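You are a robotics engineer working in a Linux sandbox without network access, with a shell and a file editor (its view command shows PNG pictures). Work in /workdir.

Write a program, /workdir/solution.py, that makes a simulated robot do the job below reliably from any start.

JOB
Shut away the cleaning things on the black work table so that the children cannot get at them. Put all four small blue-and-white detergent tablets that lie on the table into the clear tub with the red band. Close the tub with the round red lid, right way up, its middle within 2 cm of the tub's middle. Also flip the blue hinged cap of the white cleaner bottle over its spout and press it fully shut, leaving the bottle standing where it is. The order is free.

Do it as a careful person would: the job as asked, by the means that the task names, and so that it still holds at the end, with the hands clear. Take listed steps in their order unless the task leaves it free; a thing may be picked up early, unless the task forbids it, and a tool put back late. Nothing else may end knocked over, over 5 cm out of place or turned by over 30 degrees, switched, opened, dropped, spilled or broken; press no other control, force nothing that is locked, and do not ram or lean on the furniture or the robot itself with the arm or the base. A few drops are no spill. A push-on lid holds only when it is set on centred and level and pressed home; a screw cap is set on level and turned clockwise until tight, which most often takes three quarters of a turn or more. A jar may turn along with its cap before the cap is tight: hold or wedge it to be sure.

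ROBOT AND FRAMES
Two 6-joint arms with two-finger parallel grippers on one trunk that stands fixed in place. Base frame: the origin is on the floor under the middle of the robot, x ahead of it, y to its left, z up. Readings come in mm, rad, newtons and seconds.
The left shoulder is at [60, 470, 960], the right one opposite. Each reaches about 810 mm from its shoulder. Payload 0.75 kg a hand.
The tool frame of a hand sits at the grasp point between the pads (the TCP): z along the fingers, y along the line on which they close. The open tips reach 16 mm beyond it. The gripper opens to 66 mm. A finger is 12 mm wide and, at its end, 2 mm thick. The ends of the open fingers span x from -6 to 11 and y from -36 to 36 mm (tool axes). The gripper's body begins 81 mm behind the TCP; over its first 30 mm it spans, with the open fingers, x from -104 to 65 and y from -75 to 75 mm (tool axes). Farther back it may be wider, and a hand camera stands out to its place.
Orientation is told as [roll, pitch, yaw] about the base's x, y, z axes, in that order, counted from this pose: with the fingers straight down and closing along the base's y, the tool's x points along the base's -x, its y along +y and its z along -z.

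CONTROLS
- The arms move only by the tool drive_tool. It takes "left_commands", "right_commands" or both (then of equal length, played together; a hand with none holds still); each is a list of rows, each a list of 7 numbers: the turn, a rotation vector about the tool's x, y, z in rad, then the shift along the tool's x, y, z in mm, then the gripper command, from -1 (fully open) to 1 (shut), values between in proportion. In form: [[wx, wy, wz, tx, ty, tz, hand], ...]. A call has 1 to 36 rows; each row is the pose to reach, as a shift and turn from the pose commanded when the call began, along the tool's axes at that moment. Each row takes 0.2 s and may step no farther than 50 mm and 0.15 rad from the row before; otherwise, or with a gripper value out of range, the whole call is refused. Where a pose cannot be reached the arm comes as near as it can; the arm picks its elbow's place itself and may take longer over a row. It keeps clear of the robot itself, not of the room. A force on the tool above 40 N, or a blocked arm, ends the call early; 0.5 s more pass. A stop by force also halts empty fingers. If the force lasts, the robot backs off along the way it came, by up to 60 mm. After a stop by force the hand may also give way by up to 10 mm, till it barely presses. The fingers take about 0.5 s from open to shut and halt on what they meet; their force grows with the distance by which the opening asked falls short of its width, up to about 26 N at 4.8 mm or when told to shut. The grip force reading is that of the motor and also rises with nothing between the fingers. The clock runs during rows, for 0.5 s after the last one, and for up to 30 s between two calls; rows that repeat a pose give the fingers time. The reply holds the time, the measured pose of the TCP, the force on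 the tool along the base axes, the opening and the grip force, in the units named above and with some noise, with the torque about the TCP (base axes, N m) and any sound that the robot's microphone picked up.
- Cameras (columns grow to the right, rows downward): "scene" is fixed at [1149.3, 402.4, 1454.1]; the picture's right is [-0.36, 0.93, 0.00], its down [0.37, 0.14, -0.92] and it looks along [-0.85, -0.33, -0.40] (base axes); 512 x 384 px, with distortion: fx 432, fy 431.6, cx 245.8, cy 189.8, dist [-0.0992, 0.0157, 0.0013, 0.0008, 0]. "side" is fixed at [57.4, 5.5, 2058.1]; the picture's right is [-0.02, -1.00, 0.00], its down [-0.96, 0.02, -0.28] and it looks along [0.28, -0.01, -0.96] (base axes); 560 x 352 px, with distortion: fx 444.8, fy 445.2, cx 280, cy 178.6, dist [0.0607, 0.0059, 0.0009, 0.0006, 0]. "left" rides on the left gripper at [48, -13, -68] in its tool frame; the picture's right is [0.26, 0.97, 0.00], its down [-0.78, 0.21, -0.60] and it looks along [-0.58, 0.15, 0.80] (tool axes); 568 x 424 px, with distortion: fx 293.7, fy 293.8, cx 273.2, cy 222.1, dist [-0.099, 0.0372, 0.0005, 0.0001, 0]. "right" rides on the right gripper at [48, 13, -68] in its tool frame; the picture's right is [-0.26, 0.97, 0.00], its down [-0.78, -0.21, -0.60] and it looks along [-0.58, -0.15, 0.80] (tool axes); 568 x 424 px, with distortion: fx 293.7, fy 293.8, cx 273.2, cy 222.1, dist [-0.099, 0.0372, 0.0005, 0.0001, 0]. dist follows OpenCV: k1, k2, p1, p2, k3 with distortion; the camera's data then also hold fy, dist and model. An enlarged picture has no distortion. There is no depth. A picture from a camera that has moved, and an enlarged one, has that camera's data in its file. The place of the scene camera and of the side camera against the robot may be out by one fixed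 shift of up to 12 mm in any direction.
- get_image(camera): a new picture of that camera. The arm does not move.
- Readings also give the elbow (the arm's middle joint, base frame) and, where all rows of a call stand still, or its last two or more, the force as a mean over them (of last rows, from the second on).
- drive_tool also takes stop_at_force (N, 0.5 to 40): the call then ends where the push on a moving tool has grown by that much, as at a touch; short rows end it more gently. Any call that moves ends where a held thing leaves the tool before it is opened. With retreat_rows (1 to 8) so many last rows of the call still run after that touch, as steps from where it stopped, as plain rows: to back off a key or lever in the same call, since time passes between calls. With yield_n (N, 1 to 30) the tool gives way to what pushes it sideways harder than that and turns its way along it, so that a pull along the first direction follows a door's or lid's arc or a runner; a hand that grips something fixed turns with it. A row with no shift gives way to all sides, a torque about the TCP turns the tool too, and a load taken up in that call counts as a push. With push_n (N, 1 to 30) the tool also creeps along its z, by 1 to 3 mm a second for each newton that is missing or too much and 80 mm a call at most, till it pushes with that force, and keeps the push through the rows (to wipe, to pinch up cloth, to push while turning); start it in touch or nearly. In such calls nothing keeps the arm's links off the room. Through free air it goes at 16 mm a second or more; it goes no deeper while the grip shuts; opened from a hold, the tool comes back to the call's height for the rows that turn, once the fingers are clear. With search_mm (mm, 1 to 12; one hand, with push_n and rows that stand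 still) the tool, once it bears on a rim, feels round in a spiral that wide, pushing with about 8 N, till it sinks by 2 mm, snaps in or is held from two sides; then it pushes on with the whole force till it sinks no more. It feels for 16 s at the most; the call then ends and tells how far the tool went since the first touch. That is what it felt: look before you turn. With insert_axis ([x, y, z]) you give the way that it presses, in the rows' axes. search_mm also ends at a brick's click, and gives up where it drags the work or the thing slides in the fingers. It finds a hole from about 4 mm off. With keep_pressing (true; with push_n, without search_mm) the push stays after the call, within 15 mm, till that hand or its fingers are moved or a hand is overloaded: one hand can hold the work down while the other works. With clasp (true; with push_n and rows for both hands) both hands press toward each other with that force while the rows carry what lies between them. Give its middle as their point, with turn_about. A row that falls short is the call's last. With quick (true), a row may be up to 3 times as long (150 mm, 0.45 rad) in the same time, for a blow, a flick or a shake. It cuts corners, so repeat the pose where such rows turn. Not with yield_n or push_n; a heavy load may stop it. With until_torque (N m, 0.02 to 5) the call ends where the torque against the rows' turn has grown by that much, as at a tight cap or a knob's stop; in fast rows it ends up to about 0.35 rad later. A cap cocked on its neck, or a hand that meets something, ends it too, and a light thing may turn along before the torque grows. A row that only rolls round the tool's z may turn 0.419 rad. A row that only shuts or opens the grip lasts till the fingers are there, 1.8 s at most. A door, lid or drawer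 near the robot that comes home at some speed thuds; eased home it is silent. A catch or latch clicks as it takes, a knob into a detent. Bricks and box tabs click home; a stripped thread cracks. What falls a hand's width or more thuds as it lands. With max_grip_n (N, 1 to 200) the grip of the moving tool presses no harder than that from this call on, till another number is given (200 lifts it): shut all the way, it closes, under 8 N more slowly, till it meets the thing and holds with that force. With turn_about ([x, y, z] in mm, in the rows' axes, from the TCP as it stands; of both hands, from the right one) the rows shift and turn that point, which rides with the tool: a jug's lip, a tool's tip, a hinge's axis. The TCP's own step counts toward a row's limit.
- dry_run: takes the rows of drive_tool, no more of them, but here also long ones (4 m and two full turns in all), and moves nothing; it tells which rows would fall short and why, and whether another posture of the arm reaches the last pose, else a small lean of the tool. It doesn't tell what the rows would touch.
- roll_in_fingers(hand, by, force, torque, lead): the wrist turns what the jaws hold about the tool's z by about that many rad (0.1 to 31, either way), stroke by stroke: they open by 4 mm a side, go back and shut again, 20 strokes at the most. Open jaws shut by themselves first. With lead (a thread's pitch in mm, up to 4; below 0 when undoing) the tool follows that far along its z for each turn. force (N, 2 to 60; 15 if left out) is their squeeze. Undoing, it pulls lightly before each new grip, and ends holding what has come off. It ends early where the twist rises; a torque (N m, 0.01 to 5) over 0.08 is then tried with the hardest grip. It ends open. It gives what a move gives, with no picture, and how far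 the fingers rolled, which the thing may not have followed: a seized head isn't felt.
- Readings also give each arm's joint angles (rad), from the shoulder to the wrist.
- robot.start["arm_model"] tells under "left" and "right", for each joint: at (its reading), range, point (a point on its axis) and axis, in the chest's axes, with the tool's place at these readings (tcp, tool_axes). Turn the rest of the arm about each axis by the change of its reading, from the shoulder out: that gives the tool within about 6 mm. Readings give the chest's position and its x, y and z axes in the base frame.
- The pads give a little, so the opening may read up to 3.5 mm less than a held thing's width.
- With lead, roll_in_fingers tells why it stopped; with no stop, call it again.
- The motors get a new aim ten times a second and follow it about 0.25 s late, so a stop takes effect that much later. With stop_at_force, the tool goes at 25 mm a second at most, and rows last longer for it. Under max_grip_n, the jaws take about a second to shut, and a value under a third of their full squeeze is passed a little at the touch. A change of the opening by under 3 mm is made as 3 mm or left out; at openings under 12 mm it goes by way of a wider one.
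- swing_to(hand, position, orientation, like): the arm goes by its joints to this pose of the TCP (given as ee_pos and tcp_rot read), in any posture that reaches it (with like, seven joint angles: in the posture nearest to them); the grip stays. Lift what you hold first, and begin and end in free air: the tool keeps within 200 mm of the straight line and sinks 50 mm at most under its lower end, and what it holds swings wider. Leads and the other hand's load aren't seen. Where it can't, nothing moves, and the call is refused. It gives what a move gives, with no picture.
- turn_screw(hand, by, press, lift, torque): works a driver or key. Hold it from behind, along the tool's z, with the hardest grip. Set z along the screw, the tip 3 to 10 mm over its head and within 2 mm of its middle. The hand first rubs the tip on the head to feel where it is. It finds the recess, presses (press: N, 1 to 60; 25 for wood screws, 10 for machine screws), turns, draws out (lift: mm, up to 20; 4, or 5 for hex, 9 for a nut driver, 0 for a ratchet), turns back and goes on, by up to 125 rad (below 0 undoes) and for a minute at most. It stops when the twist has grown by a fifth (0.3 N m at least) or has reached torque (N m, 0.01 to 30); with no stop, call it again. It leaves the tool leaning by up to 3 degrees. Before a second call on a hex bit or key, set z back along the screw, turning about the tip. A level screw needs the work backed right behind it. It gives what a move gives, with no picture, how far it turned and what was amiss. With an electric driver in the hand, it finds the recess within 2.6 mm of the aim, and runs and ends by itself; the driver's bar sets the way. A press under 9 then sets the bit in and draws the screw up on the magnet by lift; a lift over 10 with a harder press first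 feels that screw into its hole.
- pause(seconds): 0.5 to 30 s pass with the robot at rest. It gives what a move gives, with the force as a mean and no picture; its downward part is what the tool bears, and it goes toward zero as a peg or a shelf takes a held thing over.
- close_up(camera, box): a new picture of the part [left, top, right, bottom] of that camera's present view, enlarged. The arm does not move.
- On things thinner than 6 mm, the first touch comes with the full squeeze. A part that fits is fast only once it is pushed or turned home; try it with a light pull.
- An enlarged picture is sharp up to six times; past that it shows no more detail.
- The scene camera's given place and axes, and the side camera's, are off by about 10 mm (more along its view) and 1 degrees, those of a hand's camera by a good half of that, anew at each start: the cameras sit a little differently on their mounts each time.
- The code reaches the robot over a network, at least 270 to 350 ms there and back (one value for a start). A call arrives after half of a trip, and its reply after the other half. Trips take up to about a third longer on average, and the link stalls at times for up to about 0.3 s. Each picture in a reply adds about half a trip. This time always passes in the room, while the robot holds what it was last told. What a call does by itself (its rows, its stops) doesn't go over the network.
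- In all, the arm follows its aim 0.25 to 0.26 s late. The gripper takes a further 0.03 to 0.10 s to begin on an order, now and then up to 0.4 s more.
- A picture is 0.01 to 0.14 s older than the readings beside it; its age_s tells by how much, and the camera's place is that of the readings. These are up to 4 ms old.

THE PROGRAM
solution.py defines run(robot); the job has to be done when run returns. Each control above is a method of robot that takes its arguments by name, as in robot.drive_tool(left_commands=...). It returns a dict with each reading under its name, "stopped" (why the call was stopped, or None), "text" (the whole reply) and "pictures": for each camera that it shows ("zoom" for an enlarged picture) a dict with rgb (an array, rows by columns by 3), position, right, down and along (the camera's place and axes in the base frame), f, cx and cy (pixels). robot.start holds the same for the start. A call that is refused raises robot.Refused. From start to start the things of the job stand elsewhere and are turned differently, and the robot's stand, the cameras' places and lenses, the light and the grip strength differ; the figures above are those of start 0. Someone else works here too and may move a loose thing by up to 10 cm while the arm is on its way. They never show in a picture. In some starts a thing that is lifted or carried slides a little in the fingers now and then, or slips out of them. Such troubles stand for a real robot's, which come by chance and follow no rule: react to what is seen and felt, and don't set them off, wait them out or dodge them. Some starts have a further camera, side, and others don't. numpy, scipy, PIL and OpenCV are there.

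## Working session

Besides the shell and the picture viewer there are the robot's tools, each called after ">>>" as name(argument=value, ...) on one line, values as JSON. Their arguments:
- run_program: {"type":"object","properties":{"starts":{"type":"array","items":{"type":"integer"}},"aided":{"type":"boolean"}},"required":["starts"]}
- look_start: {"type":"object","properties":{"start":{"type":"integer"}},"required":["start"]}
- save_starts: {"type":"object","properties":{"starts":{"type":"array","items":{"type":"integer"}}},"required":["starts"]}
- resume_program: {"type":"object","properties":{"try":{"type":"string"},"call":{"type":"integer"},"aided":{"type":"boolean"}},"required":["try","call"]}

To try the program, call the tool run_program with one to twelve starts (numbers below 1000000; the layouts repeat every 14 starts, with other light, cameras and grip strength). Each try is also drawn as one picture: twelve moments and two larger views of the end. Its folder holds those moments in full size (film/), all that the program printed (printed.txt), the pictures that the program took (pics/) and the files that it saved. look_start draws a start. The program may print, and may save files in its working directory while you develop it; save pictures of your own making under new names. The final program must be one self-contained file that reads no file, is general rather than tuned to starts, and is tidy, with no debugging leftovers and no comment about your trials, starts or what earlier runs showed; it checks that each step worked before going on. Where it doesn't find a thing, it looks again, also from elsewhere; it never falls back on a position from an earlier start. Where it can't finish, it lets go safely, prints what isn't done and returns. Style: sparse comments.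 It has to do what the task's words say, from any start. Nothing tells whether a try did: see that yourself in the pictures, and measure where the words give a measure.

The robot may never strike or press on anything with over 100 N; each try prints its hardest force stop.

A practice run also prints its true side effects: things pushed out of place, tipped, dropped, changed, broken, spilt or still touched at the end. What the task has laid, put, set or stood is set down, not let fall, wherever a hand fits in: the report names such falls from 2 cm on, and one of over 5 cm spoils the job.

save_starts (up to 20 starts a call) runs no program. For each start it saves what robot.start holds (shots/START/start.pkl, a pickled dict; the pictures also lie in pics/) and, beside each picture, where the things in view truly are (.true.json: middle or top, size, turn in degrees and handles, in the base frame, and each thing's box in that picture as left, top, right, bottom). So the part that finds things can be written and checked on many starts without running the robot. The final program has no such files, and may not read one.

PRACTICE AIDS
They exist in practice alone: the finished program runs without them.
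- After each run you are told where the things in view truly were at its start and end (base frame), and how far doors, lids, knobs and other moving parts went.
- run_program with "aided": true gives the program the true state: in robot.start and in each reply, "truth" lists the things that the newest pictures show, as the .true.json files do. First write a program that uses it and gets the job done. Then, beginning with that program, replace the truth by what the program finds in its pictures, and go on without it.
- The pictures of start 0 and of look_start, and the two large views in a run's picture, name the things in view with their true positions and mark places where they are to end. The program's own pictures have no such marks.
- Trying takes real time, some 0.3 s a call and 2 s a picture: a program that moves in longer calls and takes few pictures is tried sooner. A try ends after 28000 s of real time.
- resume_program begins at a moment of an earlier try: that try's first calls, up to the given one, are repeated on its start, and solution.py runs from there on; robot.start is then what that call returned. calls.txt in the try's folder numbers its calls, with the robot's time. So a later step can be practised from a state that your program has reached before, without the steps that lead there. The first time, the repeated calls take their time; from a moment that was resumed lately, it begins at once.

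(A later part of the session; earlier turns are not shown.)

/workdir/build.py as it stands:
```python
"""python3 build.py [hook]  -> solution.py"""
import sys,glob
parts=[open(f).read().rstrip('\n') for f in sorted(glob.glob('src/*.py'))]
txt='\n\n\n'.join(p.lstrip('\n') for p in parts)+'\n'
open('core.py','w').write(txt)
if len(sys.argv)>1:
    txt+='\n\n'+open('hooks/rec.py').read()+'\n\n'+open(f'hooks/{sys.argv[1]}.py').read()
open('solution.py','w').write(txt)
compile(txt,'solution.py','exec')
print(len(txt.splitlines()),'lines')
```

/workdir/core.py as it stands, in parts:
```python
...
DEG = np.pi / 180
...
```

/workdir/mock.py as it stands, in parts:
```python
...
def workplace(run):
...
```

```bash
cd /workdir && cat src/d_plan.py src/e_cap.py src/g_lid.py
```

```text
# ---------------------------------------------------------------- keeping clear

STAND_TOP = 845.0
DRAWN_IN = np.array([0.0, -0.3, 1.25, 0.0, 1.95, 0.0])
SIGHT = np.array([0.03, -0.3, 0.953])


def upright(arm, q):
    """Whether the posture keeps away from the singular ones."""
    wrist = arm.chain(q)[0][1]
    return np.hypot(wrist[0], wrist[1]) > 130 and abs(q[4]) > 0.3 and abs(q[3]) < 2.7


def box_points(low, high, step):
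    """Points on the faces of a box."""
    axes = [np.linspace(a, b, int(np.ceil((b - a) / step)) + 1) for a, b in zip(low, high)]
    grid = np.stack(np.meshgrid(*axes), -1).reshape(-1, 3)
    return grid[((grid == low) | (grid == high)).any(1)]


def finger_points():
    levels = []
    for z in (16, 10, 3, -5, -13, -21, -28, -35, -43, -50, -58):
        low, high = ([np.interp(-z, -corners[:, 2], corners[:, k]) for k in (0, 1)]
                     for corners in (FINGER[0::4], FINGER[3::4]))
        levels += [(x, y, z) for x in np.linspace(low[0], high[0], 3) for y in (low[1], high[1])]
    return np.array(levels)


FINGER_POINTS = finger_points()
BODY_POINTS = np.vstack([box_points((-21, -75, -100), (21, 75, -72), 15),
                         box_points((-108, -26, -137), (-55, 26, -94), 18),
                         box_points((28, -32, -100), (68, 32, -62), 16)])


def hand_points(opening):
    finger = FINGER_POINTS + [0, opening / 2, 0]
    return np.vstack([finger, finger * [1, -1, 1], BODY_POINTS])


class Block:
    """An upright prism over a rectangle grown by a radius, or just its wall."""

    def __init__(self, foot, height, radius, half=(0, 0), yaw=0.0, wall=None):
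        self.foot, self.top, self.radius, self.half, self.wall = foot, foot[2] + height, radius, half, wall
        self.axes = rot_z(yaw)[:, :2]

    def beside(self, points):
        outside = np.maximum(np.abs((points - self.foot) @ self.axes) - self.half, 0)
        distance = np.hypot(outside[..., 0], outside[..., 1]) - self.radius
        return distance if self.wall is None else np.abs(distance) - self.wall


class Patch:
    """An upright prism over the marked cells of a map."""

    def __init__(self, top, grid, marked):
        self.top, self.origin, self.step = top, grid[0, 0, :2], grid[1, 0, 0] - grid[0, 0, 0]
        self.distance = np.pad(ndimage.distance_transform_edt(~marked) * self.step, 1, constant_values=1e3)

    def beside(self, points):
        cell = np.rint((points[..., :2] - self.origin) / self.step).astype(int) + 1
        return self.distance[tuple(np.moveaxis(np.clip(cell, 0, np.subtract(self.distance.shape, 1)), -1, 0))]


def clearance(obstacles, points, radii=0.0):
    """The least gap between the points (last but one axis) and the obstacles."""
    gaps = [(np.maximum(thing.beside(points), points[..., 2] - thing.top) - radii).min(-1) for thing in obstacles]
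    return np.min(gaps, axis=0)


def lift_needed(obstacles, points, margin):
    """How far the points (last but one axis) must be raised to keep the margin."""
    return np.max([np.where(thing.beside(points) < margin, thing.top + margin - points[..., 2], -np.inf).max(-1)
                   for thing in obstacles], axis=0)


def arm_spheres(arm, q):
    """A coarse shape of the whole arm: middles and radii. The first ten are the links."""
    (elbow, wrist, tcp), axes = arm.skeleton(q)
    side = arm.opening / 2
    hand = [(0, 45, -86), (0, -45, -86), (-80, 0, -115), (50, 0, -80), (0, side + 12, -42), (0, -side - 12, -42),
            (0, side + 4, -4), (0, -side - 4, -4)]
    middles = np.vstack([np.linspace(elbow, wrist, 7), tcp + np.outer((-180, -155, -130), axes[:, 2]),
                         tcp + hand @ axes.T, np.linspace(arm.shoulder, elbow, 5)])
    return middles, np.repeat([38, 38, 44, 34, 33, 20, 48], [10, 2, 1, 1, 2, 2, 5])


class Workplace:
    """Both arms and all that is known about the table."""

    AREA = np.array([150.0, -500.0]), np.array([780.0, 620.0])

    def __init__(self, robot):
        self.arms = self.left, self.right = Arm(robot, "left"), Arm(robot, "right")
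        self.left.other, self.right.other = self.right, self.left
        self.level = self.edge = self.inward = self.tub = self.lid = self.cap = None
        self.tablets, self.packed, self.clutter = [], [], []

    def survey(self):
        views = []
        for arm in self.arms:
            for q in SURVEY:
                if not arm.follow([q], rest=2):
                    raise Failure("the %s arm was stopped while looking round" % arm.side)
                views.append(arm.look())
            arm.follow([PARKED])
        points = calibrate(self.arms, views)
        self.level, points = level_table(self.arms, views, points)
        self.edge, self.inward = find_edge(views, points, self.level)
        self.tub, self.lid, self.cap = (find(views, self.AREA, self.level) for find in (find_tub, find_lid, find_bottle))
        self.tablets = find_tablets(views, self.AREA, self.level)[:4]
        known = [block for blocks in self.things().values() for block in blocks]
        for top, grid, solid in find_clutter(views, ((150, -700), (900, 800)), self.level):
            solid = solid & ((grid - self.edge) @ self.inward > 10)
            for block in known:
                solid &= block.beside(grid) > 12 + 0.4 * (block.top - self.level)
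            if solid.any():
                self.clutter.append(Patch(top, grid, solid))

    def things(self):
        things = {"tablets": [Block(t.foot, t.size[2], 0, t.size[:2] / 2, t.yaw) for t in self.tablets]}
        if self.tub is not None:
            things["tub"] = [Block(self.tub, TUB_HEIGHT, TUB_RIM)]
        if self.lid is not None:
            things["lid"] = [Block(self.lid, 20, LID_RADIUS)]
        if self.cap is not None:
            foot = np.r_[self.cap.top[:2], self.level]
            things["bottle"] = [Block(foot, CAP_HEIGHT - 25, 23, (0, 18), self.cap.yaw)]
            things["cap"] = [Block(foot + 18 * heading(self.cap.yaw), CAP_HEIGHT + 45, 22, (20, 0), self.cap.yaw)]
        return things

    def obstacles(self, *left_out):
        things = self.things()
        things["table"] = [Block(self.edge + 1000 * self.inward, 0, 0, (1000, 2000), azimuth(self.inward))]
        things["stand"] = [Block(np.zeros(3), STAND_TOP, 1e4), Block(np.zeros(3), 2000, 50)]
        things["clutter"] = self.clutter
        return [block for name, blocks in things.items() if name not in left_out for block in blocks]

    def gap(self, arm, q, obstacles, opening=None):
        """The least gap between the arm, with its load, and the obstacles or the other arm."""
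        tcp, axes = arm.pose(q)
        hand = tcp + np.vstack([hand_points(arm.opening if opening is None else opening), arm.load]) @ axes.T
        (mine, radii), (theirs, their_radii) = arm_spheres(arm, q), arm_spheres(arm.other, arm.other.q)
        apart = np.linalg.norm(mine[:, None] - theirs, axis=2) - radii[:, None] - their_radii
        base = Block(arm.shoulder, 40, 60)
        return min(clearance([*obstacles, base], np.vstack([mine[:10], hand]), np.r_[radii[:10], np.zeros(len(hand))]),
                   apart.min())

    def route(self, arm, goal, margin=22):
        """Joint waypoints to the goal, by way of drawn-in postures if need be; or None."""
        obstacles, start = self.obstacles(), arm.q
        need = min(margin, *(self.gap(arm, q, obstacles) - 1 for q in (start, goal)))

        def free(a, b):
            steps = np.linspace(a, b, int(np.abs((b - a) * [3, 3, 2, 1, 1.2, 0.6]).max() / 0.1) + 2)
            return all(self.gap(arm, q, obstacles) > need for q in steps[1:])

        def drawn_in(q, share):
            return q + share * (DRAWN_IN - q) * [0, 1, 1, 0, 1, 0]

        shares = (0, 0.12, 0.25, 0.45, 0.7, 1)
        outs = [s for s in shares if free(start, drawn_in(start, s))]
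        ins = [s for s in shares if free(drawn_in(goal, s), goal)]
        for a, b in sorted(itertools.product(outs, ins), key=lambda pair: sum(pair) + max(pair)):
            if free(drawn_in(start, a), drawn_in(goal, b)):
                return [drawn_in(start, a)] * (a > 0) + [drawn_in(goal, b)] * (b > 0) + [goal]
        return None

    def move(self, arm, goal):
        route = self.route(arm, goal)
        if route is None:
            raise Failure("the %s arm has no free way" % arm.side)
        if not arm.follow(route, rest=1):
            raise Failure("the %s arm was stopped on its way" % arm.side)

    def look_at(self, arm, target, distance, directions=(-UP,), ignore=()):
        """One picture of the target per direction, seen along it as nearly as the arm can."""
        tcp, axes = arm.pose()
        eye, frame = arm.camera(arm.q)
        lens, sight = (eye - tcp) @ axes - TIP, axes.T @ frame @ SIGHT
        obstacles, screens = self.obstacles(), self.obstacles("table", "clutter", "tablets", *ignore)
        options = []
        for turn, tilt, roll in itertools.product(range(-75, 76, 25), range(0, 91, 15), range(-165, 180, 30)):
            axes = hand_rot(azimuth(target - arm.shoulder) + turn * DEG, tilt * DEG, roll * DEG)
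            ray = axes @ sight
            q = arm.solve(target - distance * ray - axes @ lens, axes, slack=2)
            if q is not None and upright(arm, q):
                options.append((q, ray))
        views, rays = [], []
        for direction in directions:
            def cost(option):
                q, ray = option
                return (0.25 * np.abs(q - arm.q).sum() + 3 * np.linalg.norm(ray - direction / np.linalg.norm(direction))
                        + sum(3 * max(0, 0.4 - np.linalg.norm(ray - used)) / 0.4 for used in rays))

            for q, ray in sorted(options, key=cost):
                line = target - np.outer(np.linspace(40, distance, 20), ray)
                if clearance(screens, line) > 12 and self.gap(arm, q, obstacles) > 25 and self.route(arm, q):
                    self.move(arm, q)
                    views.append(arm.look())
                    rays.append(ray)
                    break
        return views
# ---------------------------------------------------------------- the cleaner's cap

STIFFNESS = np.array([160.0, 160.0, 160.0, 25.0, 25.0, 25.0]) * 1000


def nose_points():
    """The surface of the shut fingers near their end, counted from the point between the tips."""
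    end, root = FINGER[:4], FINGER[4:8]
    rims = [corners[[1, 3, 3, 1]] * [[1, 1, 1], [1, 1, 1], [1, -1, 1], [1, -1, 1]] for corners in (end, root)]
    rims = [np.linspace(rim, np.roll(rim, 1, axis=0), 8).reshape(-1, 3) for rim in rims]
    return np.linspace(*rims, 35).reshape(-1, 3) - TIP


NOSE = nose_points()


def flap_touch(cap, swing, axes, beyond=6.0):
    """Where the shut fingertips are when they just touch the flap's outer face."""
    face, frame = flap_frame(cap, swing)
    local = NOSE @ axes.T @ frame - [beyond, 0, 0]
    depth = local[np.hypot(local[:, 0], local[:, 1]) < CAP_RADIUS, 2].min()
    return face + frame @ [-beyond, 0, -depth]


def plan_flip(work, last=14 * DEG):
    """An arm and its joint path that carries the flap over with the side of the fingers."""
    cap, obstacles = work.cap, work.obstacles("cap")
    swings = np.linspace(cap.swing, last, int((cap.swing - last) / (7 * DEG)) + 2)
    for turn, roll, arm in itertools.product(range(100, 45, -10), (0, 30, -30, 150, -150, 90, -90), work.arms):
        az = cap.yaw + turn * DEG * np.sign(cap.top[1] - arm.shoulder[1])
        frames = [hand_rot(az, np.interp(swing / DEG, (20, 120), (70, 95)) * DEG, roll * DEG) for swing in swings]
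        poses = [(flap_touch(cap, swing, axes), axes) for swing, axes in zip(swings, frames)]
        (first, axes), (final, end) = poses[0], poses[-1]
        first = first + 9 * flap_frame(cap, cap.swing)[1][:, 2]
        start = arm.solve(first - 75 * axes[:, 2], axes)
        path = arm.trace(start, [(first, axes), *poses, (final + 45 * UP - 25 * end[:, 2], end)], 6.0)
        if path and all(work.gap(arm, q, obstacles, 0) > 6 for q in path[::3]):
            return arm, path
    raise Failure("no arm can get under the flap")


def plan_press(work, beyond=3.0):
    """An arm and its joint path down onto the flap, with the fingers as upright as can be."""
    cap, obstacles = work.cap, work.obstacles("cap")
    for tilt, roll, arm in itertools.product(range(15, 66, 5), (90, -90, 0), work.arms):
        axes = hand_rot(azimuth(cap.top - arm.shoulder), tilt * DEG, roll * DEG)
        touch = flap_touch(cap, 0.0, axes, beyond)
        path = arm.trace(arm.solve(touch + 45 * UP, axes), [(touch + 10 * UP, axes), (touch, axes)], 5.0)
        if path and all(work.gap(arm, q, obstacles, 0) > 6 for q in path[::3]):
            return arm, path
    raise Failure("no arm can get on top of the flap")


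def yielding(arm, q, force):
    """How far the joints give way under a force on the fingertips."""
    slopes = np.array([arm.tip(q + 1e-4 * unit) - arm.tip(q) for unit in np.eye(6)]) * 1e4
    return slopes @ force / STIFFNESS
# ---------------------------------------------------------------- the lid

LID_INSET, LID_BITE, LID_JAWS = 40.0, 11.0, 36.0


def inset(work, spot):
    return (spot - work.edge) @ work.inward


def plan_push(work, arm, goal):
    """The joint path that slides the lid to the goal with the open fingertips, or None."""
    way = (goal - work.lid) / np.linalg.norm(goal - work.lid)
    obstacles = work.obstacles("lid", "table")
    if clearance(work.obstacles("lid", "table", "stand"), np.linspace(work.lid, goal, 8)[1:] + 5 * UP) < LID_RADIUS + 5:
        return None
    start, end = work.lid - 102 * way + 8 * UP, goal - 85 * way + 8 * UP
    for tilt, turn in itertools.product((0, 10, 20), (0, np.pi)):
        axes = hand_rot(azimuth(-way), tilt * DEG, turn)
        stops = start, end, end - 10 * way, end - 10 * way + 70 * UP
        path = arm.trace(arm.solve(start + 70 * UP, axes), [(stop, axes) for stop in stops])
        if path and all(work.gap(arm, q, obstacles, FULL_OPEN) > 4 for q in path[::2]):
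            return path
    return None


def plan_pinch(work, arm, lid, az):
    """The joint path that brings the level jaws round the lid's rim, or None."""
    obstacles = work.obstacles("lid")
    for roll in (90, -90):
        axes = hand_rot(az, 86 * DEG, roll * DEG)
        bite = lid + np.mean(LID_FLANGE) * UP - (LID_RADIUS - LID_BITE) * heading(az)
        ready = bite - 35 * heading(az)
        path = arm.trace(arm.solve(ready + 110 * UP, axes), [(ready, axes), (bite, axes)], 6.0)
        if path and all(upright(arm, q) and work.gap(arm, q, obstacles, LID_JAWS) > 8 for q in path[::2]):
            return path
    return None
```

```bash
cd /workdir && for f in hooks/rec.py hooks/exp2.py hooks/exp4.py mock.py off.py rerun.py replay.py stops.py summ.py; do echo "=== $f"; cat $f; done; ls runs sv shots v | head -150
```

```text
=== hooks/rec.py
import pickle as _pk, time as _tm


class Rec:
    def __init__(s, robot):
        s.r = robot; s.Refused = robot.Refused; s.start = robot.start; s.log = [('start', {}, s.pack(robot.start))]; s.last = robot.start

    def pack(s, r):
        o = dict(r)
        o['pictures'] = {k: {**v, 'rgb': cv2.imencode('.png', np.ascontiguousarray(v['rgb']))[1]} for k, v in r.get('pictures', {}).items()}
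        return o

    def __getattr__(s, name):
        def call(**kw):
            r = getattr(s.r, name)(**kw)
            s.log.append((name, kw, s.pack(r))); s.last = r
            return r
        return call

    def save(s):
        _pk.dump(s.log, open('rec.pkl', 'wb'))


def tr(robot, *names):
    out = []
    for t in robot.last.get('truth', []):
        if any(n == t['name'] for n in names):
            out.append([t.get(k) for k in ('centre', 'now', 'yaw', 'tilt') if k in t])
    return out


def snd(reply):
    return [l for l in reply['text'].split('\n') if not l.startswith(('time', 'left', 'right', 'chest'))]


np.set_printoptions(linewidth=200, suppress=True, precision=1)
=== hooks/exp2.py
def run(robot):
    robot = Rec(robot)
    try:
        w = Workplace(robot); w.survey()
        arm, _ = plan_flip(w)
        side = np.sign(w.cap.top[1] - arm.shoulder[1])
        c = w.cap.top + 20 * heading(w.cap.yaw)
        vs = w.look_at(arm, c, 185, [np.array(d, float) for d in ((1, 0.3 * side, -.5), (0, side, -.2))], ignore=('cap', 'bottle'))
        w.cap = fit_cap(vs, w.cap); print(w.cap, DEBUG[-1][1:])
        obs = arm.other
        w.look_at(obs, c, 230, [np.array((0, -side, -.1), float)], ignore=('cap', 'bottle'))
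        arm, path = plan_flip(w)
        arm.set_grip(0)
        w.move(arm, path[0]); print('miss', arm.miss()); arm.settle(); print('miss', arm.miss())
        N = ('cream cleaner flip lid', 'cream cleaner')
        for k in range(1, len(path), 5):
            ok = arm.follow(path[k:k + 5], free=k < 10); s = snd(arm.reply); m = arm.miss()
            obs.look()
            print(k, arm.tip() - w.cap.top, m, tr(robot, *N), s)
            if not ok: return
        arm, path = plan_press(w)
        arm.set_grip(0); w.move(arm, path[0]); arm.settle()
        arm.follow(path[1:3]); arm.settle(1.0); print('miss', arm.miss())
        arm.follow(path[3:]); obs.look()
        print(arm.tip() - w.cap.top, arm.force, tr(robot, *N), snd(arm.reply))
        q = path[-1]
        for f in range(2, 25, 2):
            ok = arm.follow([q + yielding(arm, q, -f * UP)], free=False); s = snd(arm.reply)
            obs.look()
            print(f, arm.tip() - w.cap.top, arm.force, tr(robot, *N), s)
            if not ok or 'click' in arm.reply['text']: break
        arm.follow(path[::-1], free=False); obs.look()
        print(tr(robot, *N))
        w.move(arm, PARKED)
    finally:
        robot.save()
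=== hooks/exp4.py
def run(robot):
    robot = Rec(robot)
    try:
        w = Workplace(robot); w.survey()
        w.tablets = []
        arm, obs = w.left, w.right
        N = ('red tub lid', 'detergent tub')
        along = np.cross(UP, w.inward)
        goal = w.lid - (inset(w, w.lid) - LID_INSET) * w.inward + (min(w.lid[1], 320) - w.lid[1]) * along
        path = plan_push(w, arm, goal)
        w.move(arm, path[0]); arm.follow(path[1:5]); arm.follow(path[5:10]); print('miss', arm.miss())
        arm.follow(path[10:], free=False)
        vs = [arm.look()] + w.look_at(arm, goal, 230)
        w.lid = find_lid(vs, area_round(goal, 130), w.level)
        print('goal', goal, 'lid', w.lid, inset(w, w.lid), tr(robot, *N))
        az = 15 * DEG
        path = plan_pinch(w, arm, w.lid, az)
        w.look_at(obs, w.lid + [0, 0, 10], 380, [np.array([0, 1, -.3])], ignore=('lid',))
        arm.set_grip(LID_JAWS)
        w.move(arm, path[0]); arm.follow(path[1:12]); arm.follow(path[12:-6]); arm.settle(); arm.look()
        arm.follow(path[-6:]); arm.settle(); print('miss', arm.miss()); obs.look(); arm.look()
        arm.set_grip(0); obs.look(); print('open', arm.opening, arm.miss(), tr(robot, *N))
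        tip = arm.tip(arm.aim)
        arm.glide(tip + 20 * UP, step=4); obs.look(); print('open', arm.opening, arm.miss(), tr(robot, *N))
        arm.glide(tip + 105 * UP + 30 * heading(az)); obs.look(); arm.look(); print('open', arm.opening, arm.miss(), tr(robot, *N))
        goal = w.tub + 80.5 * UP - (LID_RADIUS - LID_BITE) * heading(az)
        w.look_at(obs, w.tub + [0, 0, 70], 300, [np.array([0.6, 1, -.2])], ignore=('lid', 'tub'))
        arm.glide(goal + 35 * UP - 60 * heading(-45 * DEG), step=12); obs.look(); print('open', arm.opening, arm.miss(), tr(robot, *N))
        arm.glide(goal + 25 * UP); arm.settle(); obs.look(); arm.look(); print('open', arm.opening, arm.miss(), tr(robot, *N))
        arm.glide(goal + 3 * UP, step=4); obs.look(); arm.look(); print('open', arm.opening, arm.miss(), tr(robot, *N))
        arm.set_grip(LID_JAWS); obs.look(); print('open', arm.opening, arm.miss(), tr(robot, *N), snd(arm.reply))
        arm.glide(goal + 3 * UP - 45 * heading(az), step=6); obs.look(); arm.look(); print(tr(robot, *N))
    finally:
        robot.save()
=== mock.py
"""offline workplace with ideal arms"""
from off import *
import copy
def ideal_send(self,commands,rest=0,**o):
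    self.command=np.array(commands[-1]);self.q=self.command+self.softness(self.command)[1]-self.lead
    self.opening=self.grip;self.log.append(np.array(commands));self.reply={'text':'','stopped':None};return True
def workplace(run):
    arms,views,z,pts,truth=load_survey(run)
    w=Workplace.__new__(Workplace);w.arms=w.left,w.right=arms;w.left.other,w.right.other=w.right,w.left
    w.level=z;w.packed=[];w.clutter=[];w.truth=truth;w.views=views
    f=run+'/wp.pkl'
    if os.path.exists(f): w.__dict__.update(pickle.load(open(f,'rb')))
    else:
        w.edge,w.inward=find_edge(views,pts,z)
        w.tub,w.lid,w.cap=(find(views,w.AREA,z) for find in(find_tub,find_lid,find_bottle))
        w.tablets=find_tablets(views,w.AREA,z)[:4]
        known=[b for bs in w.things().values() for b in bs]
        for top,grid,solid in find_clutter(views,((150,-700),(900,800)),z):
            solid=solid&((grid-w.edge)@w.inward>10)
            for b in known: solid&=b.beside(grid)>12+0.4*(b.top-z)
            if solid.any(): w.clutter.append(Patch(top,grid,solid))
        pickle.dump({k:getattr(w,k) for k in('edge','inward','tub','lid','cap','tablets','clutter')},open(f,'wb'))
    for a in arms:
        a.q=PARKED.copy();a.aim=a.q.copy();a.command=a.q.copy();a.log=[];a.opening=66.
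        a.send=ideal_send.__get__(a);a.look=(lambda a=a:a.camera(a.q))
    return w
=== off.py
"""offline helpers: survey replay"""
import importlib,pickle,os,time,sys
import numpy as np, cv2
import core
from core import *
from replay import *
np.set_printoptions(linewidth=200,suppress=True,precision=2)
def load_survey(run,cache=True):
    R=Replay(run);arms=[Arm(R,s) for s in('left','right')];views=[];truth={}
    for name,kw,r in R.log:
        for t in r.get('truth',[]):
            if any(w in t['name'] for w in('deterg','lid','clean')) or True: truth[(t['name'],tuple(t.get('centre',t.get('top',[]))))]=t
        if name=='drive_tool':
            for a in arms: a.read(r)
        if name=='get_image' and len(views)<20:
            a=arms[kw['camera']=='right'];views.append(View(a,unpack(r)['pictures'][a.side]))
    views=[v for v in views if v.q[1]>-.7]
    f=run+'/cal.pkl'
    if cache and os.path.exists(f):
        e,z,pts=pickle.load(open(f,'rb'))
        for a,x in zip(arms,e): a.set_errors(x)
        for v in views: v.place()
    else:
        t=time.time();pts=calibrate(arms,views);z,pts=level_table(arms,views,pts)
        pickle.dump(([a.errors for a in arms],z,pts),open(f,'wb'));print('cal time',round(time.time()-t,1))
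    return arms,views,z,pts,list(truth.values())
if __name__=='__main__' and len(sys.argv)>1:
    for run in sys.argv[1:]:
        arms,views,z,pts,truth=load_survey(run,False)
        print(run,'z',round(z,1),len(pts),(abs(pts[:,2]-z)<1.5).sum())
        for a in arms: e=a.errors;print('  ',e[:6]/DEG,e[6:9],e[9:12]/DEG,e[12:15],e[15:]/DEG)

def all_views(run):
    """survey calibration plus every later hand picture"""
    arms,views,z,pts,truth=load_survey(run)
    R=Replay(run);out=[];n=0
    for a in arms: a.q=PARKED.copy()
    for i,(name,kw,r) in enumerate(R.log):
        if 'left_ee_pos' in r:
            for a in arms: a.read(r)
        if name=='get_image' and kw['camera'] in('left','right'):
            a=arms[kw['camera']=='right'];v=View(a,unpack(r)['pictures'][a.side]);v.n=i;v.truth=r.get('truth');out.append(v)
    return arms,out,z,pts,truth
=== rerun.py
"""rerun a recorded try's own program against its recording"""
import sys,types,io,contextlib,os
import numpy as np
from replay import *
def load(run,src=None):
    m=types.ModuleType('sol');exec(compile(open(src or run+'/solution.py').read(),'sol','exec'),m.__dict__)
    m.Rec=lambda r:r
    return m
def play(m,run,quiet=True):
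    R=Replay(run);R.save=lambda:None;m.R=R
    with contextlib.redirect_stdout(io.StringIO() if quiet else sys.stdout):
        try: m.run(R)
        except Done: pass
    return R
def lags(run):
    m=load(run);log=[];f=m.Arm.follow
    def follow(s,path,**k):
        q0=s.q.copy();sag=s.sag.copy();r=f(s,path,**k);log.append((s.side,len(path),q0,np.array(path),s.q.copy(),s.command.copy(),s.lead.copy(),sag,s.miss(),k.get('free',True),r));return r
    m.Arm.follow=follow;play(m,run);return log
=== replay.py
import pickle,cv2,numpy as np
def unpack(r):
    o=dict(r);o['pictures']={k:{**v,'rgb':cv2.imdecode(v['rgb'],cv2.IMREAD_UNCHANGED)} for k,v in r['pictures'].items()};return o
class Done(Exception): pass
class Replay:
    class Refused(Exception): pass
    def __init__(s,run):
        s.log=pickle.load(open(run+'/rec.pkl','rb'));s.start=unpack(s.log[0][2]);s.n=0;s.last=s.start
    def __getattr__(s,name):
        def call(**kw):
            s.n+=1
            if s.n>=len(s.log) or s.log[s.n][0]!=name: raise Done(s.n)
            s.last=unpack(s.log[s.n][2]);return s.last
        return call
=== stops.py
import sys
from replay import *
for run in sys.argv[1:]:
    R=Replay(run)
    for i,(name,kw,r) in enumerate(R.log):
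        if r.get('stopped') or any(w in r.get('text','') for w in('heard','out of reach','short')):
            s='left' if 'left_commands' in kw else 'right'
            print(run[-7:],i,name,s,len(kw.get(s+'_commands',[])),r[s+'_ee_pos'],r[s+'_joint angles'],r[s+'_ft_force'],[l[:170] for l in r['text'].split('\n') if not l.startswith(('time','left','right','chest','stops so'))])
=== summ.py
import pickle,json,glob,sys
for s in map(int,sys.argv[1:]):
    d=pickle.load(open(f'shots/{s}/start.pkl','rb'))
    th={}
    for f in glob.glob(f'shots/{s}/pics/*.true.json'):
        for t in json.load(open(f))['things']:
            th[(t['name'],tuple(t.get('centre',t.get('top',[]))))]=t
    print('==',s,list(d['pictures']),d['left_ee_pos'],d['right_ee_pos'],d['chest position'], 'scene',d['pictures']['scene']['position'],d['pictures']['scene']['rgb'].shape)
    for k,t in sorted(th.items()):
        if any(w in k[0] for w in('deterg','lid','clean')):
            print('   ',{a:b for a,b in t.items() if a not in('box','tilt','moves')})
    print('    others',[(k[0],k[1][:2]) for k in sorted(th) if not any(w in k[0] for w in('deterg','lid','clean','cherry'))])
runs:
002_start6
002_start7
003_start5
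004_start5
005_start12
005_start6
006_start12
007_start7
008_start0
008_start1
009_start10
009_start11
009_start12
009_start13
009_start2
009_start3
009_start4
009_start5
009_start6
009_start7
009_start8
009_start9
010_start14
010_start17
011_start14
011_start17
012_start14
012_start17
013_start14
013_start17
014_start14
014_start17
015_start14
015_start18
016_start14
016_start18
017_start14
017_start18

shots:
0
1
10
11
12
13
14
15
16
17
18
19
2
3
4
5
6
7
8
9

sv:
0
1
10
11
12
13
2
3
4
5
6
7
8
9

v:
a.png
b.png
cap.png
cap2.png
cap3.png
cl.png
m.png
```

View /workdir/start0/pics/000_scene.png

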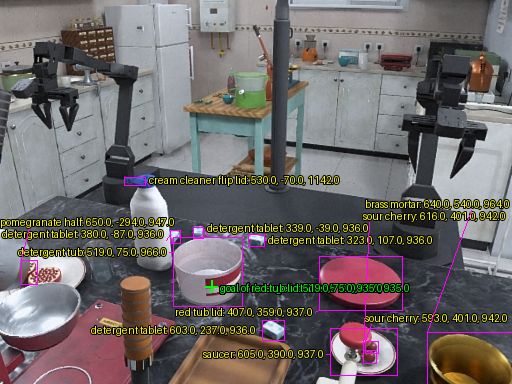

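```bash
cd /workdir && python3 build.py && cat > t.py <<'E'
from mock import *
for k in range(14):
    w=workplace(f'sv/{k}')
    print(k,'lvl %.1f edge %.0f'%(w.level,w.edge[0]),'tub',w.tub[:2].round(),'lid',w.lid[:2].round(),'cap',w.cap.top[:2].round(),round(w.cap.yaw/DEG))
    print('   ',[(int(t.foot[0]),int(t.foot[1]),int(t.yaw/DEG)%180,int(t.size[2])) for t in w.tablets])
E
python3 t.py; cat shots/0/pics/000_scene.true.json | head -60
```

```text
1037 lines
0 lvl 929.4 edge 270 tub [518.  74.] lid [407. 357.] cap [488. -72.] -2
    [(601, 236, 67, 16), (379, -87, 3, 16), (338, -39, 20, 16), (322, 105, 85, 16)]
1 lvl 926.6 edge 273 tub [500. -37.] lid [363. 220.] cap [ 488. -174.] -3
    [(526, 197, 124, 16), (340, -292, 158, 16), (395, -98, 119, 16), (429, -168, 154, 16)]
2 lvl 926.4 edge 225 tub [502. 147.] lid [315. 327.] cap [444. -22.] 0
    [(273, -29, 56, 16), (497, 333, 64, 16), (262, 121, 146, 16), (291, 176, 69, 16)]
3 lvl 931.2 edge 322 tub [588.  89.] lid [433. 319.] cap [542. -60.] -1
    [(360, -108, 175, 16), (474, 74, 169, 16), (646, 251, 143, 16), (402, 23, 44, 16)]
4 lvl 928.6 edge 228 tub [493. 120.] lid [380. 351.] cap [444. -74.] 1
    [(250, -111, 72, 16), (291, 160, 84, 16), (373, -16, 61, 16), (511, 253, 130, 16)]
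5 lvl 929.7 edge 224 tub [503.  63.] lid [333. 259.] cap [440. -76.] 4
    [(245, 68, 107, 16), (240, 127, 130, 16), (333, -75, 158, 16), (497, 190, 172, 16)]
6 lvl 927.0 edge 275 tub [524. 129.] lid [381. 415.] cap [492. -30.] -1
    [(374, -153, 178, 16), (419, 162, 100, 16), (349, 166, 148, 16), (546, 240, 68, 16)]
7 lvl 933.4 edge 276 tub [529. 168.] lid [395. 417.] cap [492.  26.] 1
    [(454, -65, 94, 16), (401, 49, 151, 16), (403, 107, 143, 16), (554, 358, 53, 16)]
8 lvl 923.7 edge 271 tub [474.  81.] lid [377. 316.] cap [488. -72.] -1
    [(350, 62, 78, 16), (572, 263, 172, 16), (321, 142, 81, 16), (339, -75, 70, 16)]
9 lvl 929.1 edge 276 tub [562.  73.] lid [417. 315.] cap [496. -62.] -1
    [(375, 151, 96, 16), (337, 20, 160, 16), (338, -28, 75, 16), (607, 302, 57, 16)]
10 lvl 931.9 edge 275 tub [516.  86.] lid [365. 282.] cap [494. -66.] -2
    [(318, 65, 93, 16), (402, 140, 4, 16), (317, 115, 81, 16), (606, 221, 176, 16)]
11 lvl 928.6 edge 232 tub [453. 117.] lid [322. 411.] cap [450. -22.] -2
    [(569, 259, 135, 16), (310, -127, 116, 16), (324, 202, 62, 16), (258, 258, 161, 16)]
12 lvl 927.3 edge 328 tub [604.  96.] lid [442. 342.] cap [544. -74.] 0
    [(387, -97, 92, 16), (350, 20, 38, 16), (352, 114, 163, 16), (626, 209, 23, 16)]
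13 lvl 927.9 edge 269 tub [517.  85.] lid [338. 349.] cap [484. -76.] -2
    [(295, -84, 44, 16), (298, 58, 132, 16), (344, 120, 22, 16), (567, 203, 38, 16)]
{"time_s": 0.0, "things": [{"name": "detergent tablet", "centre": [339.0, -39.0, 936.0], "size": [34.0, 23.0, 16.0], "yaw": -159.0, "tilt": 0, "foot_top_z": [928.0, 944.0], "box": [193, 227, 203, 238]}, {"name": "detergent tub", "centre": [519.0, 75.0, 966.0], "size": [136.0, 136.0, 75.0], "yaw": -99.0, "tilt": 0, "foot_top_z": [928.0, 1003.0], "box": [173, 237, 242, 306]}, {"name": "detergent tablet", "centre": [323.0, 107.0, 936.0], "size": [34.0, 23.0, 16.0], "yaw": -94.0, "tilt": 0, "foot_top_z": [928.0, 944.0], "box": [248, 234, 264, 246]}, {"name": "detergent tablet", "centre": [603.0, 237.0, 936.0], "size": [34.0, 23.0, 16.0], "yaw": -112.0, "tilt": 0, "foot_top_z": [928.0, 944.0], "box": [262, 320, 284, 340]}, {"name": "detergent tablet", "centre": [380.0, -87.0, 936.0], "size": [34.0, 23.0, 16.0], "yaw": 4.0, "tilt": 0, "foot_top_z": [928.0, 944.0], "box": [170, 230, 180, 243]}, {"name": "red tub lid", "centre": [407.0, 359.0, 937.0], "size": [166.0, 166.0, 19.0], "yaw": 120.0, "tilt": 0, "foot_top_z": [928.0, 947.0], "handles": [[407.0, 359.0, 940.0]], "box": [319, 256, 402, 310]}, {"name": "cream cleaner flip lid", "centre": [530.0, -70.0, 1142.0], "handles": [[546.0, -70.0, 1155.0]], "moves": "turns", "axis": [0.0, 1.0, 0.0], "pivot": [510.0, -70.0, 1135.0], "now": 150.0, "shut_open": [0.0, 150.0], "box": [124, 177, 145, 185]}, {"name": "brass pestle", "centre": [575.0, 635.0, 998.0], "size": [38.0, 38.0, 140.0], "yaw": -90.0, "tilt": 0, "foot_top_z": [928.0, 1068.0]}, {"name": "sour cherry", "centre": [593.0, 401.0, 942.0], "size": [19.0, 19.0, 20.0], "yaw": -90.0, "tilt": 0, "foot_top_z": [932.0, 952.0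], "box": [365, 341, 378, 353]}, {"name": "sour cherry", "centre": [593.0, 378.0, 942.0], "size": [19.0, 19.0, 20.0], "yaw": -90.0, "tilt": 0, "foot_top_z": [932.0, 952.0]}, {"name": "saucer", "centre": [605.0, 390.0, 937.0], "size": [104.0, 104.0, 19.0], "yaw": -90.0, "tilt": 0, "foot_top_z": [928.0, 947.0], "box": [330, 328, 397, 375]}, {"name": "sour cherry", "centre": [616.0, 401.0, 942.0], "size": [19.0, 19.0, 20.0], "yaw": -90.0, "tilt": 0, "foot_top_z": [932.0, 952.0], "box": [363, 350, 376, 363]}, {"name": "side plate", "centre": [620.0, -455.0, 937.0], "size": [136.0, 136.0, 19.0], "yaw": -90.0, "tilt": 0, "foot_top_z": [928.0, 947.0]}, {"name": "sour cherry", "centre": [616.0, 378.0, 942.0], "size": [19.0, 19.0, 20.0], "yaw": -90.0, "tilt": 0, "foot_top_z": [932.0, 952.0]}, {"name": "brass mortar", "centre": [640.0, 540.0, 964.0], "size": [116.0, 110.0, 72.0], "yaw": -90.0, "tilt": 0, "foot_top_z": [928.0, 1000.0], "box": [427, 332, 516, 394]}, {"name": "pomegranate half", "centre": [650.0, -294.0, 947.0], "size": [64.0, 64.0, 30.0], "yaw": -90.0, "tilt": 0, "foot_top_z": [932.0, 962.0], "box": [21, 260, 37, 284]}]}
```

```bash
cd /workdir && cat runs/017_start14/printed.txt | head -40; ls runs/017_start14 runs/017_start14/pics | head -60; head -50 runs/017_start14/calls.txt
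```

```text
miss [-0.4  0.8  0.3]
goal [310.8 320.2 929.7] lid [316.7 322.7 929.7] 45.950904908677714 [[[519.0, 75.0, 966.0], -99.0, 0], [[317.0, 324.0, 937.0], 121.0, 0]]
(-4, 4, 0) [  -3.2   -0.2 1015.     5.     0. ] [ 0.6 -0.6  0.8] [   0.    0. 1014.    5.    0.] [   1.    -0.3 1013.     4.     0. ] [ 0.2 -0.6  5.8] -> [   1.    -0.3 1011.     2.     0. ] [0. 0. 0.] []
nudge 0 -0.4735606892332262 [   1.    -0.3 1011.     2.     0. ] -> [   1.    -0.3 1011.     2.     0. ] [0. 0. 0.]
nudge 2 0.48007850101708754 [   1.    -0.3 1011.     2.     0. ] -> [   1.    -0.3 1011.     2.     0. ] [0. 0. 0.]
nudge 4 2.7518059524339034 [   0.    0. 1011.    2.    0.] -> [   0.    0. 1011.    2.    0.] [2. 0. 0.]
nudge 7 6.237388712339822 [   1.    -0.3 1011.     2.     0. ] -> [   0.    0. 1011.    2.    0.] [6. 1. 0.]
40 3 [-1.  -0.1  3.1] [-2.1  0.6  6.7] [   0.    0. 1011.    2.    0.] []
40 6 [-1.1  0.4  3. ] [ 0.8 -2.1 15.4] [   0.    0. 1011.    2.    0.] []
40 10 [-2.   1.3  2.3] [ 11.1 -11.5  25.8] [  -1.     0.3 1011.     1.     1. ] []
40 14 [-4.4  1.7  2.2] [ 6.  -8.8 28.5] [  -1.9    0.5 1012.     1.     2. ] []
(array([  -1. ,    0.3, 1011. ,    2. ,    0. ]), array([524.,  77., 966.]))
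0 3 [-1.1  0.7  1.9] [-0.6  1.9  7.2] [   0.    0. 1011.    2.    0.] []
0 6 [-1.9  1.4  1.8] [ 0.4 -1.3 13.4] [   0.    0. 1011.    2.    0.] []
0 10 [-2.2  1.8  1.7] [ 17.1 -15.2  29.2] [   0.    0. 1011.    2.    0.] []
0 14 [-5.3  4.1  2.3] [-9.8  7.5 -0.3] [  -1.     0.3 1011.     2.     0. ] []
(array([  -1. ,    0.3, 1011. ,    2. ,    0. ]), array([517.,  83., 966.]))
runs/017_start14:
calls.txt
film
film.png
pics
printed.txt
rec.pkl
solution.py

runs/017_start14/pics:
000_left.json
000_left.png
000_right.json
000_right.png
000_scene.json
000_scene.png
000_side.json
000_side.png
002_left.json
002_left.png
005_left.json
005_left.png
007_left.json
007_left.png
010_left.json
010_left.png
012_left.json
012_left.png
015_left.json
015_left.png
019_left.json
019_left.png
021_left.json
021_left.png
024_left.json
024_left.png
026_left.json
026_left.png
030_right.json
030_right.png
033_right.json
033_right.png
035_right.json
035_right.png
038_right.json
038_right.png
040_right.json
040_right.png
043_right.json
043_right.png
047_right.json
047_right.png
049_right.json
049_right.png
052_right.json
052_right.png
054_right.json
054_right.png
063_left.json
063_left.png
1 3.4 s drive_tool
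2 3.7 s get_image
3 6.7 s drive_tool
4 7.0 s get_image
5 10.0 s drive_tool
6 10.3 s get_image
7 13.7 s drive_tool
8 14.1 s get_image
9 16.6 s drive_tool
10 17.0 s get_image
11 19.4 s drive_tool
12 19.7 s get_image
13 27.9 s drive_tool
14 28.9 s drive_tool
15 29.2 s get_image
16 32.5 s drive_tool
17 32.8 s get_image
18 35.0 s drive_tool
19 35.3 s get_image
20 39.1 s drive_tool
21 39.4 s get_image
22 43.4 s drive_tool
23 46.8 s drive_tool
24 47.2 s get_image
25 50.2 s drive_tool
26 50.5 s get_image
27 53.5 s drive_tool
28 53.8 s get_image
29 57.2 s drive_tool
30 57.6 s get_image
31 60.2 s drive_tool
32 60.5 s get_image
33 62.9 s drive_tool
34 63.2 s get_image
35 71.5 s drive_tool
36 72.5 s drive_tool
37 72.8 s get_image
38 76.0 s drive_tool
39 76.3 s get_image
40 78.6 s drive_tool
41 78.9 s get_image
42 82.7 s drive_tool
43 83.0 s get_image
44 87.0 s drive_tool
45 101.0 s drive_tool
46 102.7 s drive_tool
47 104.5 s drive_tool
48 110.6 s drive_tool
49 110.9 s get_image
50 113.4 s drive_tool
```

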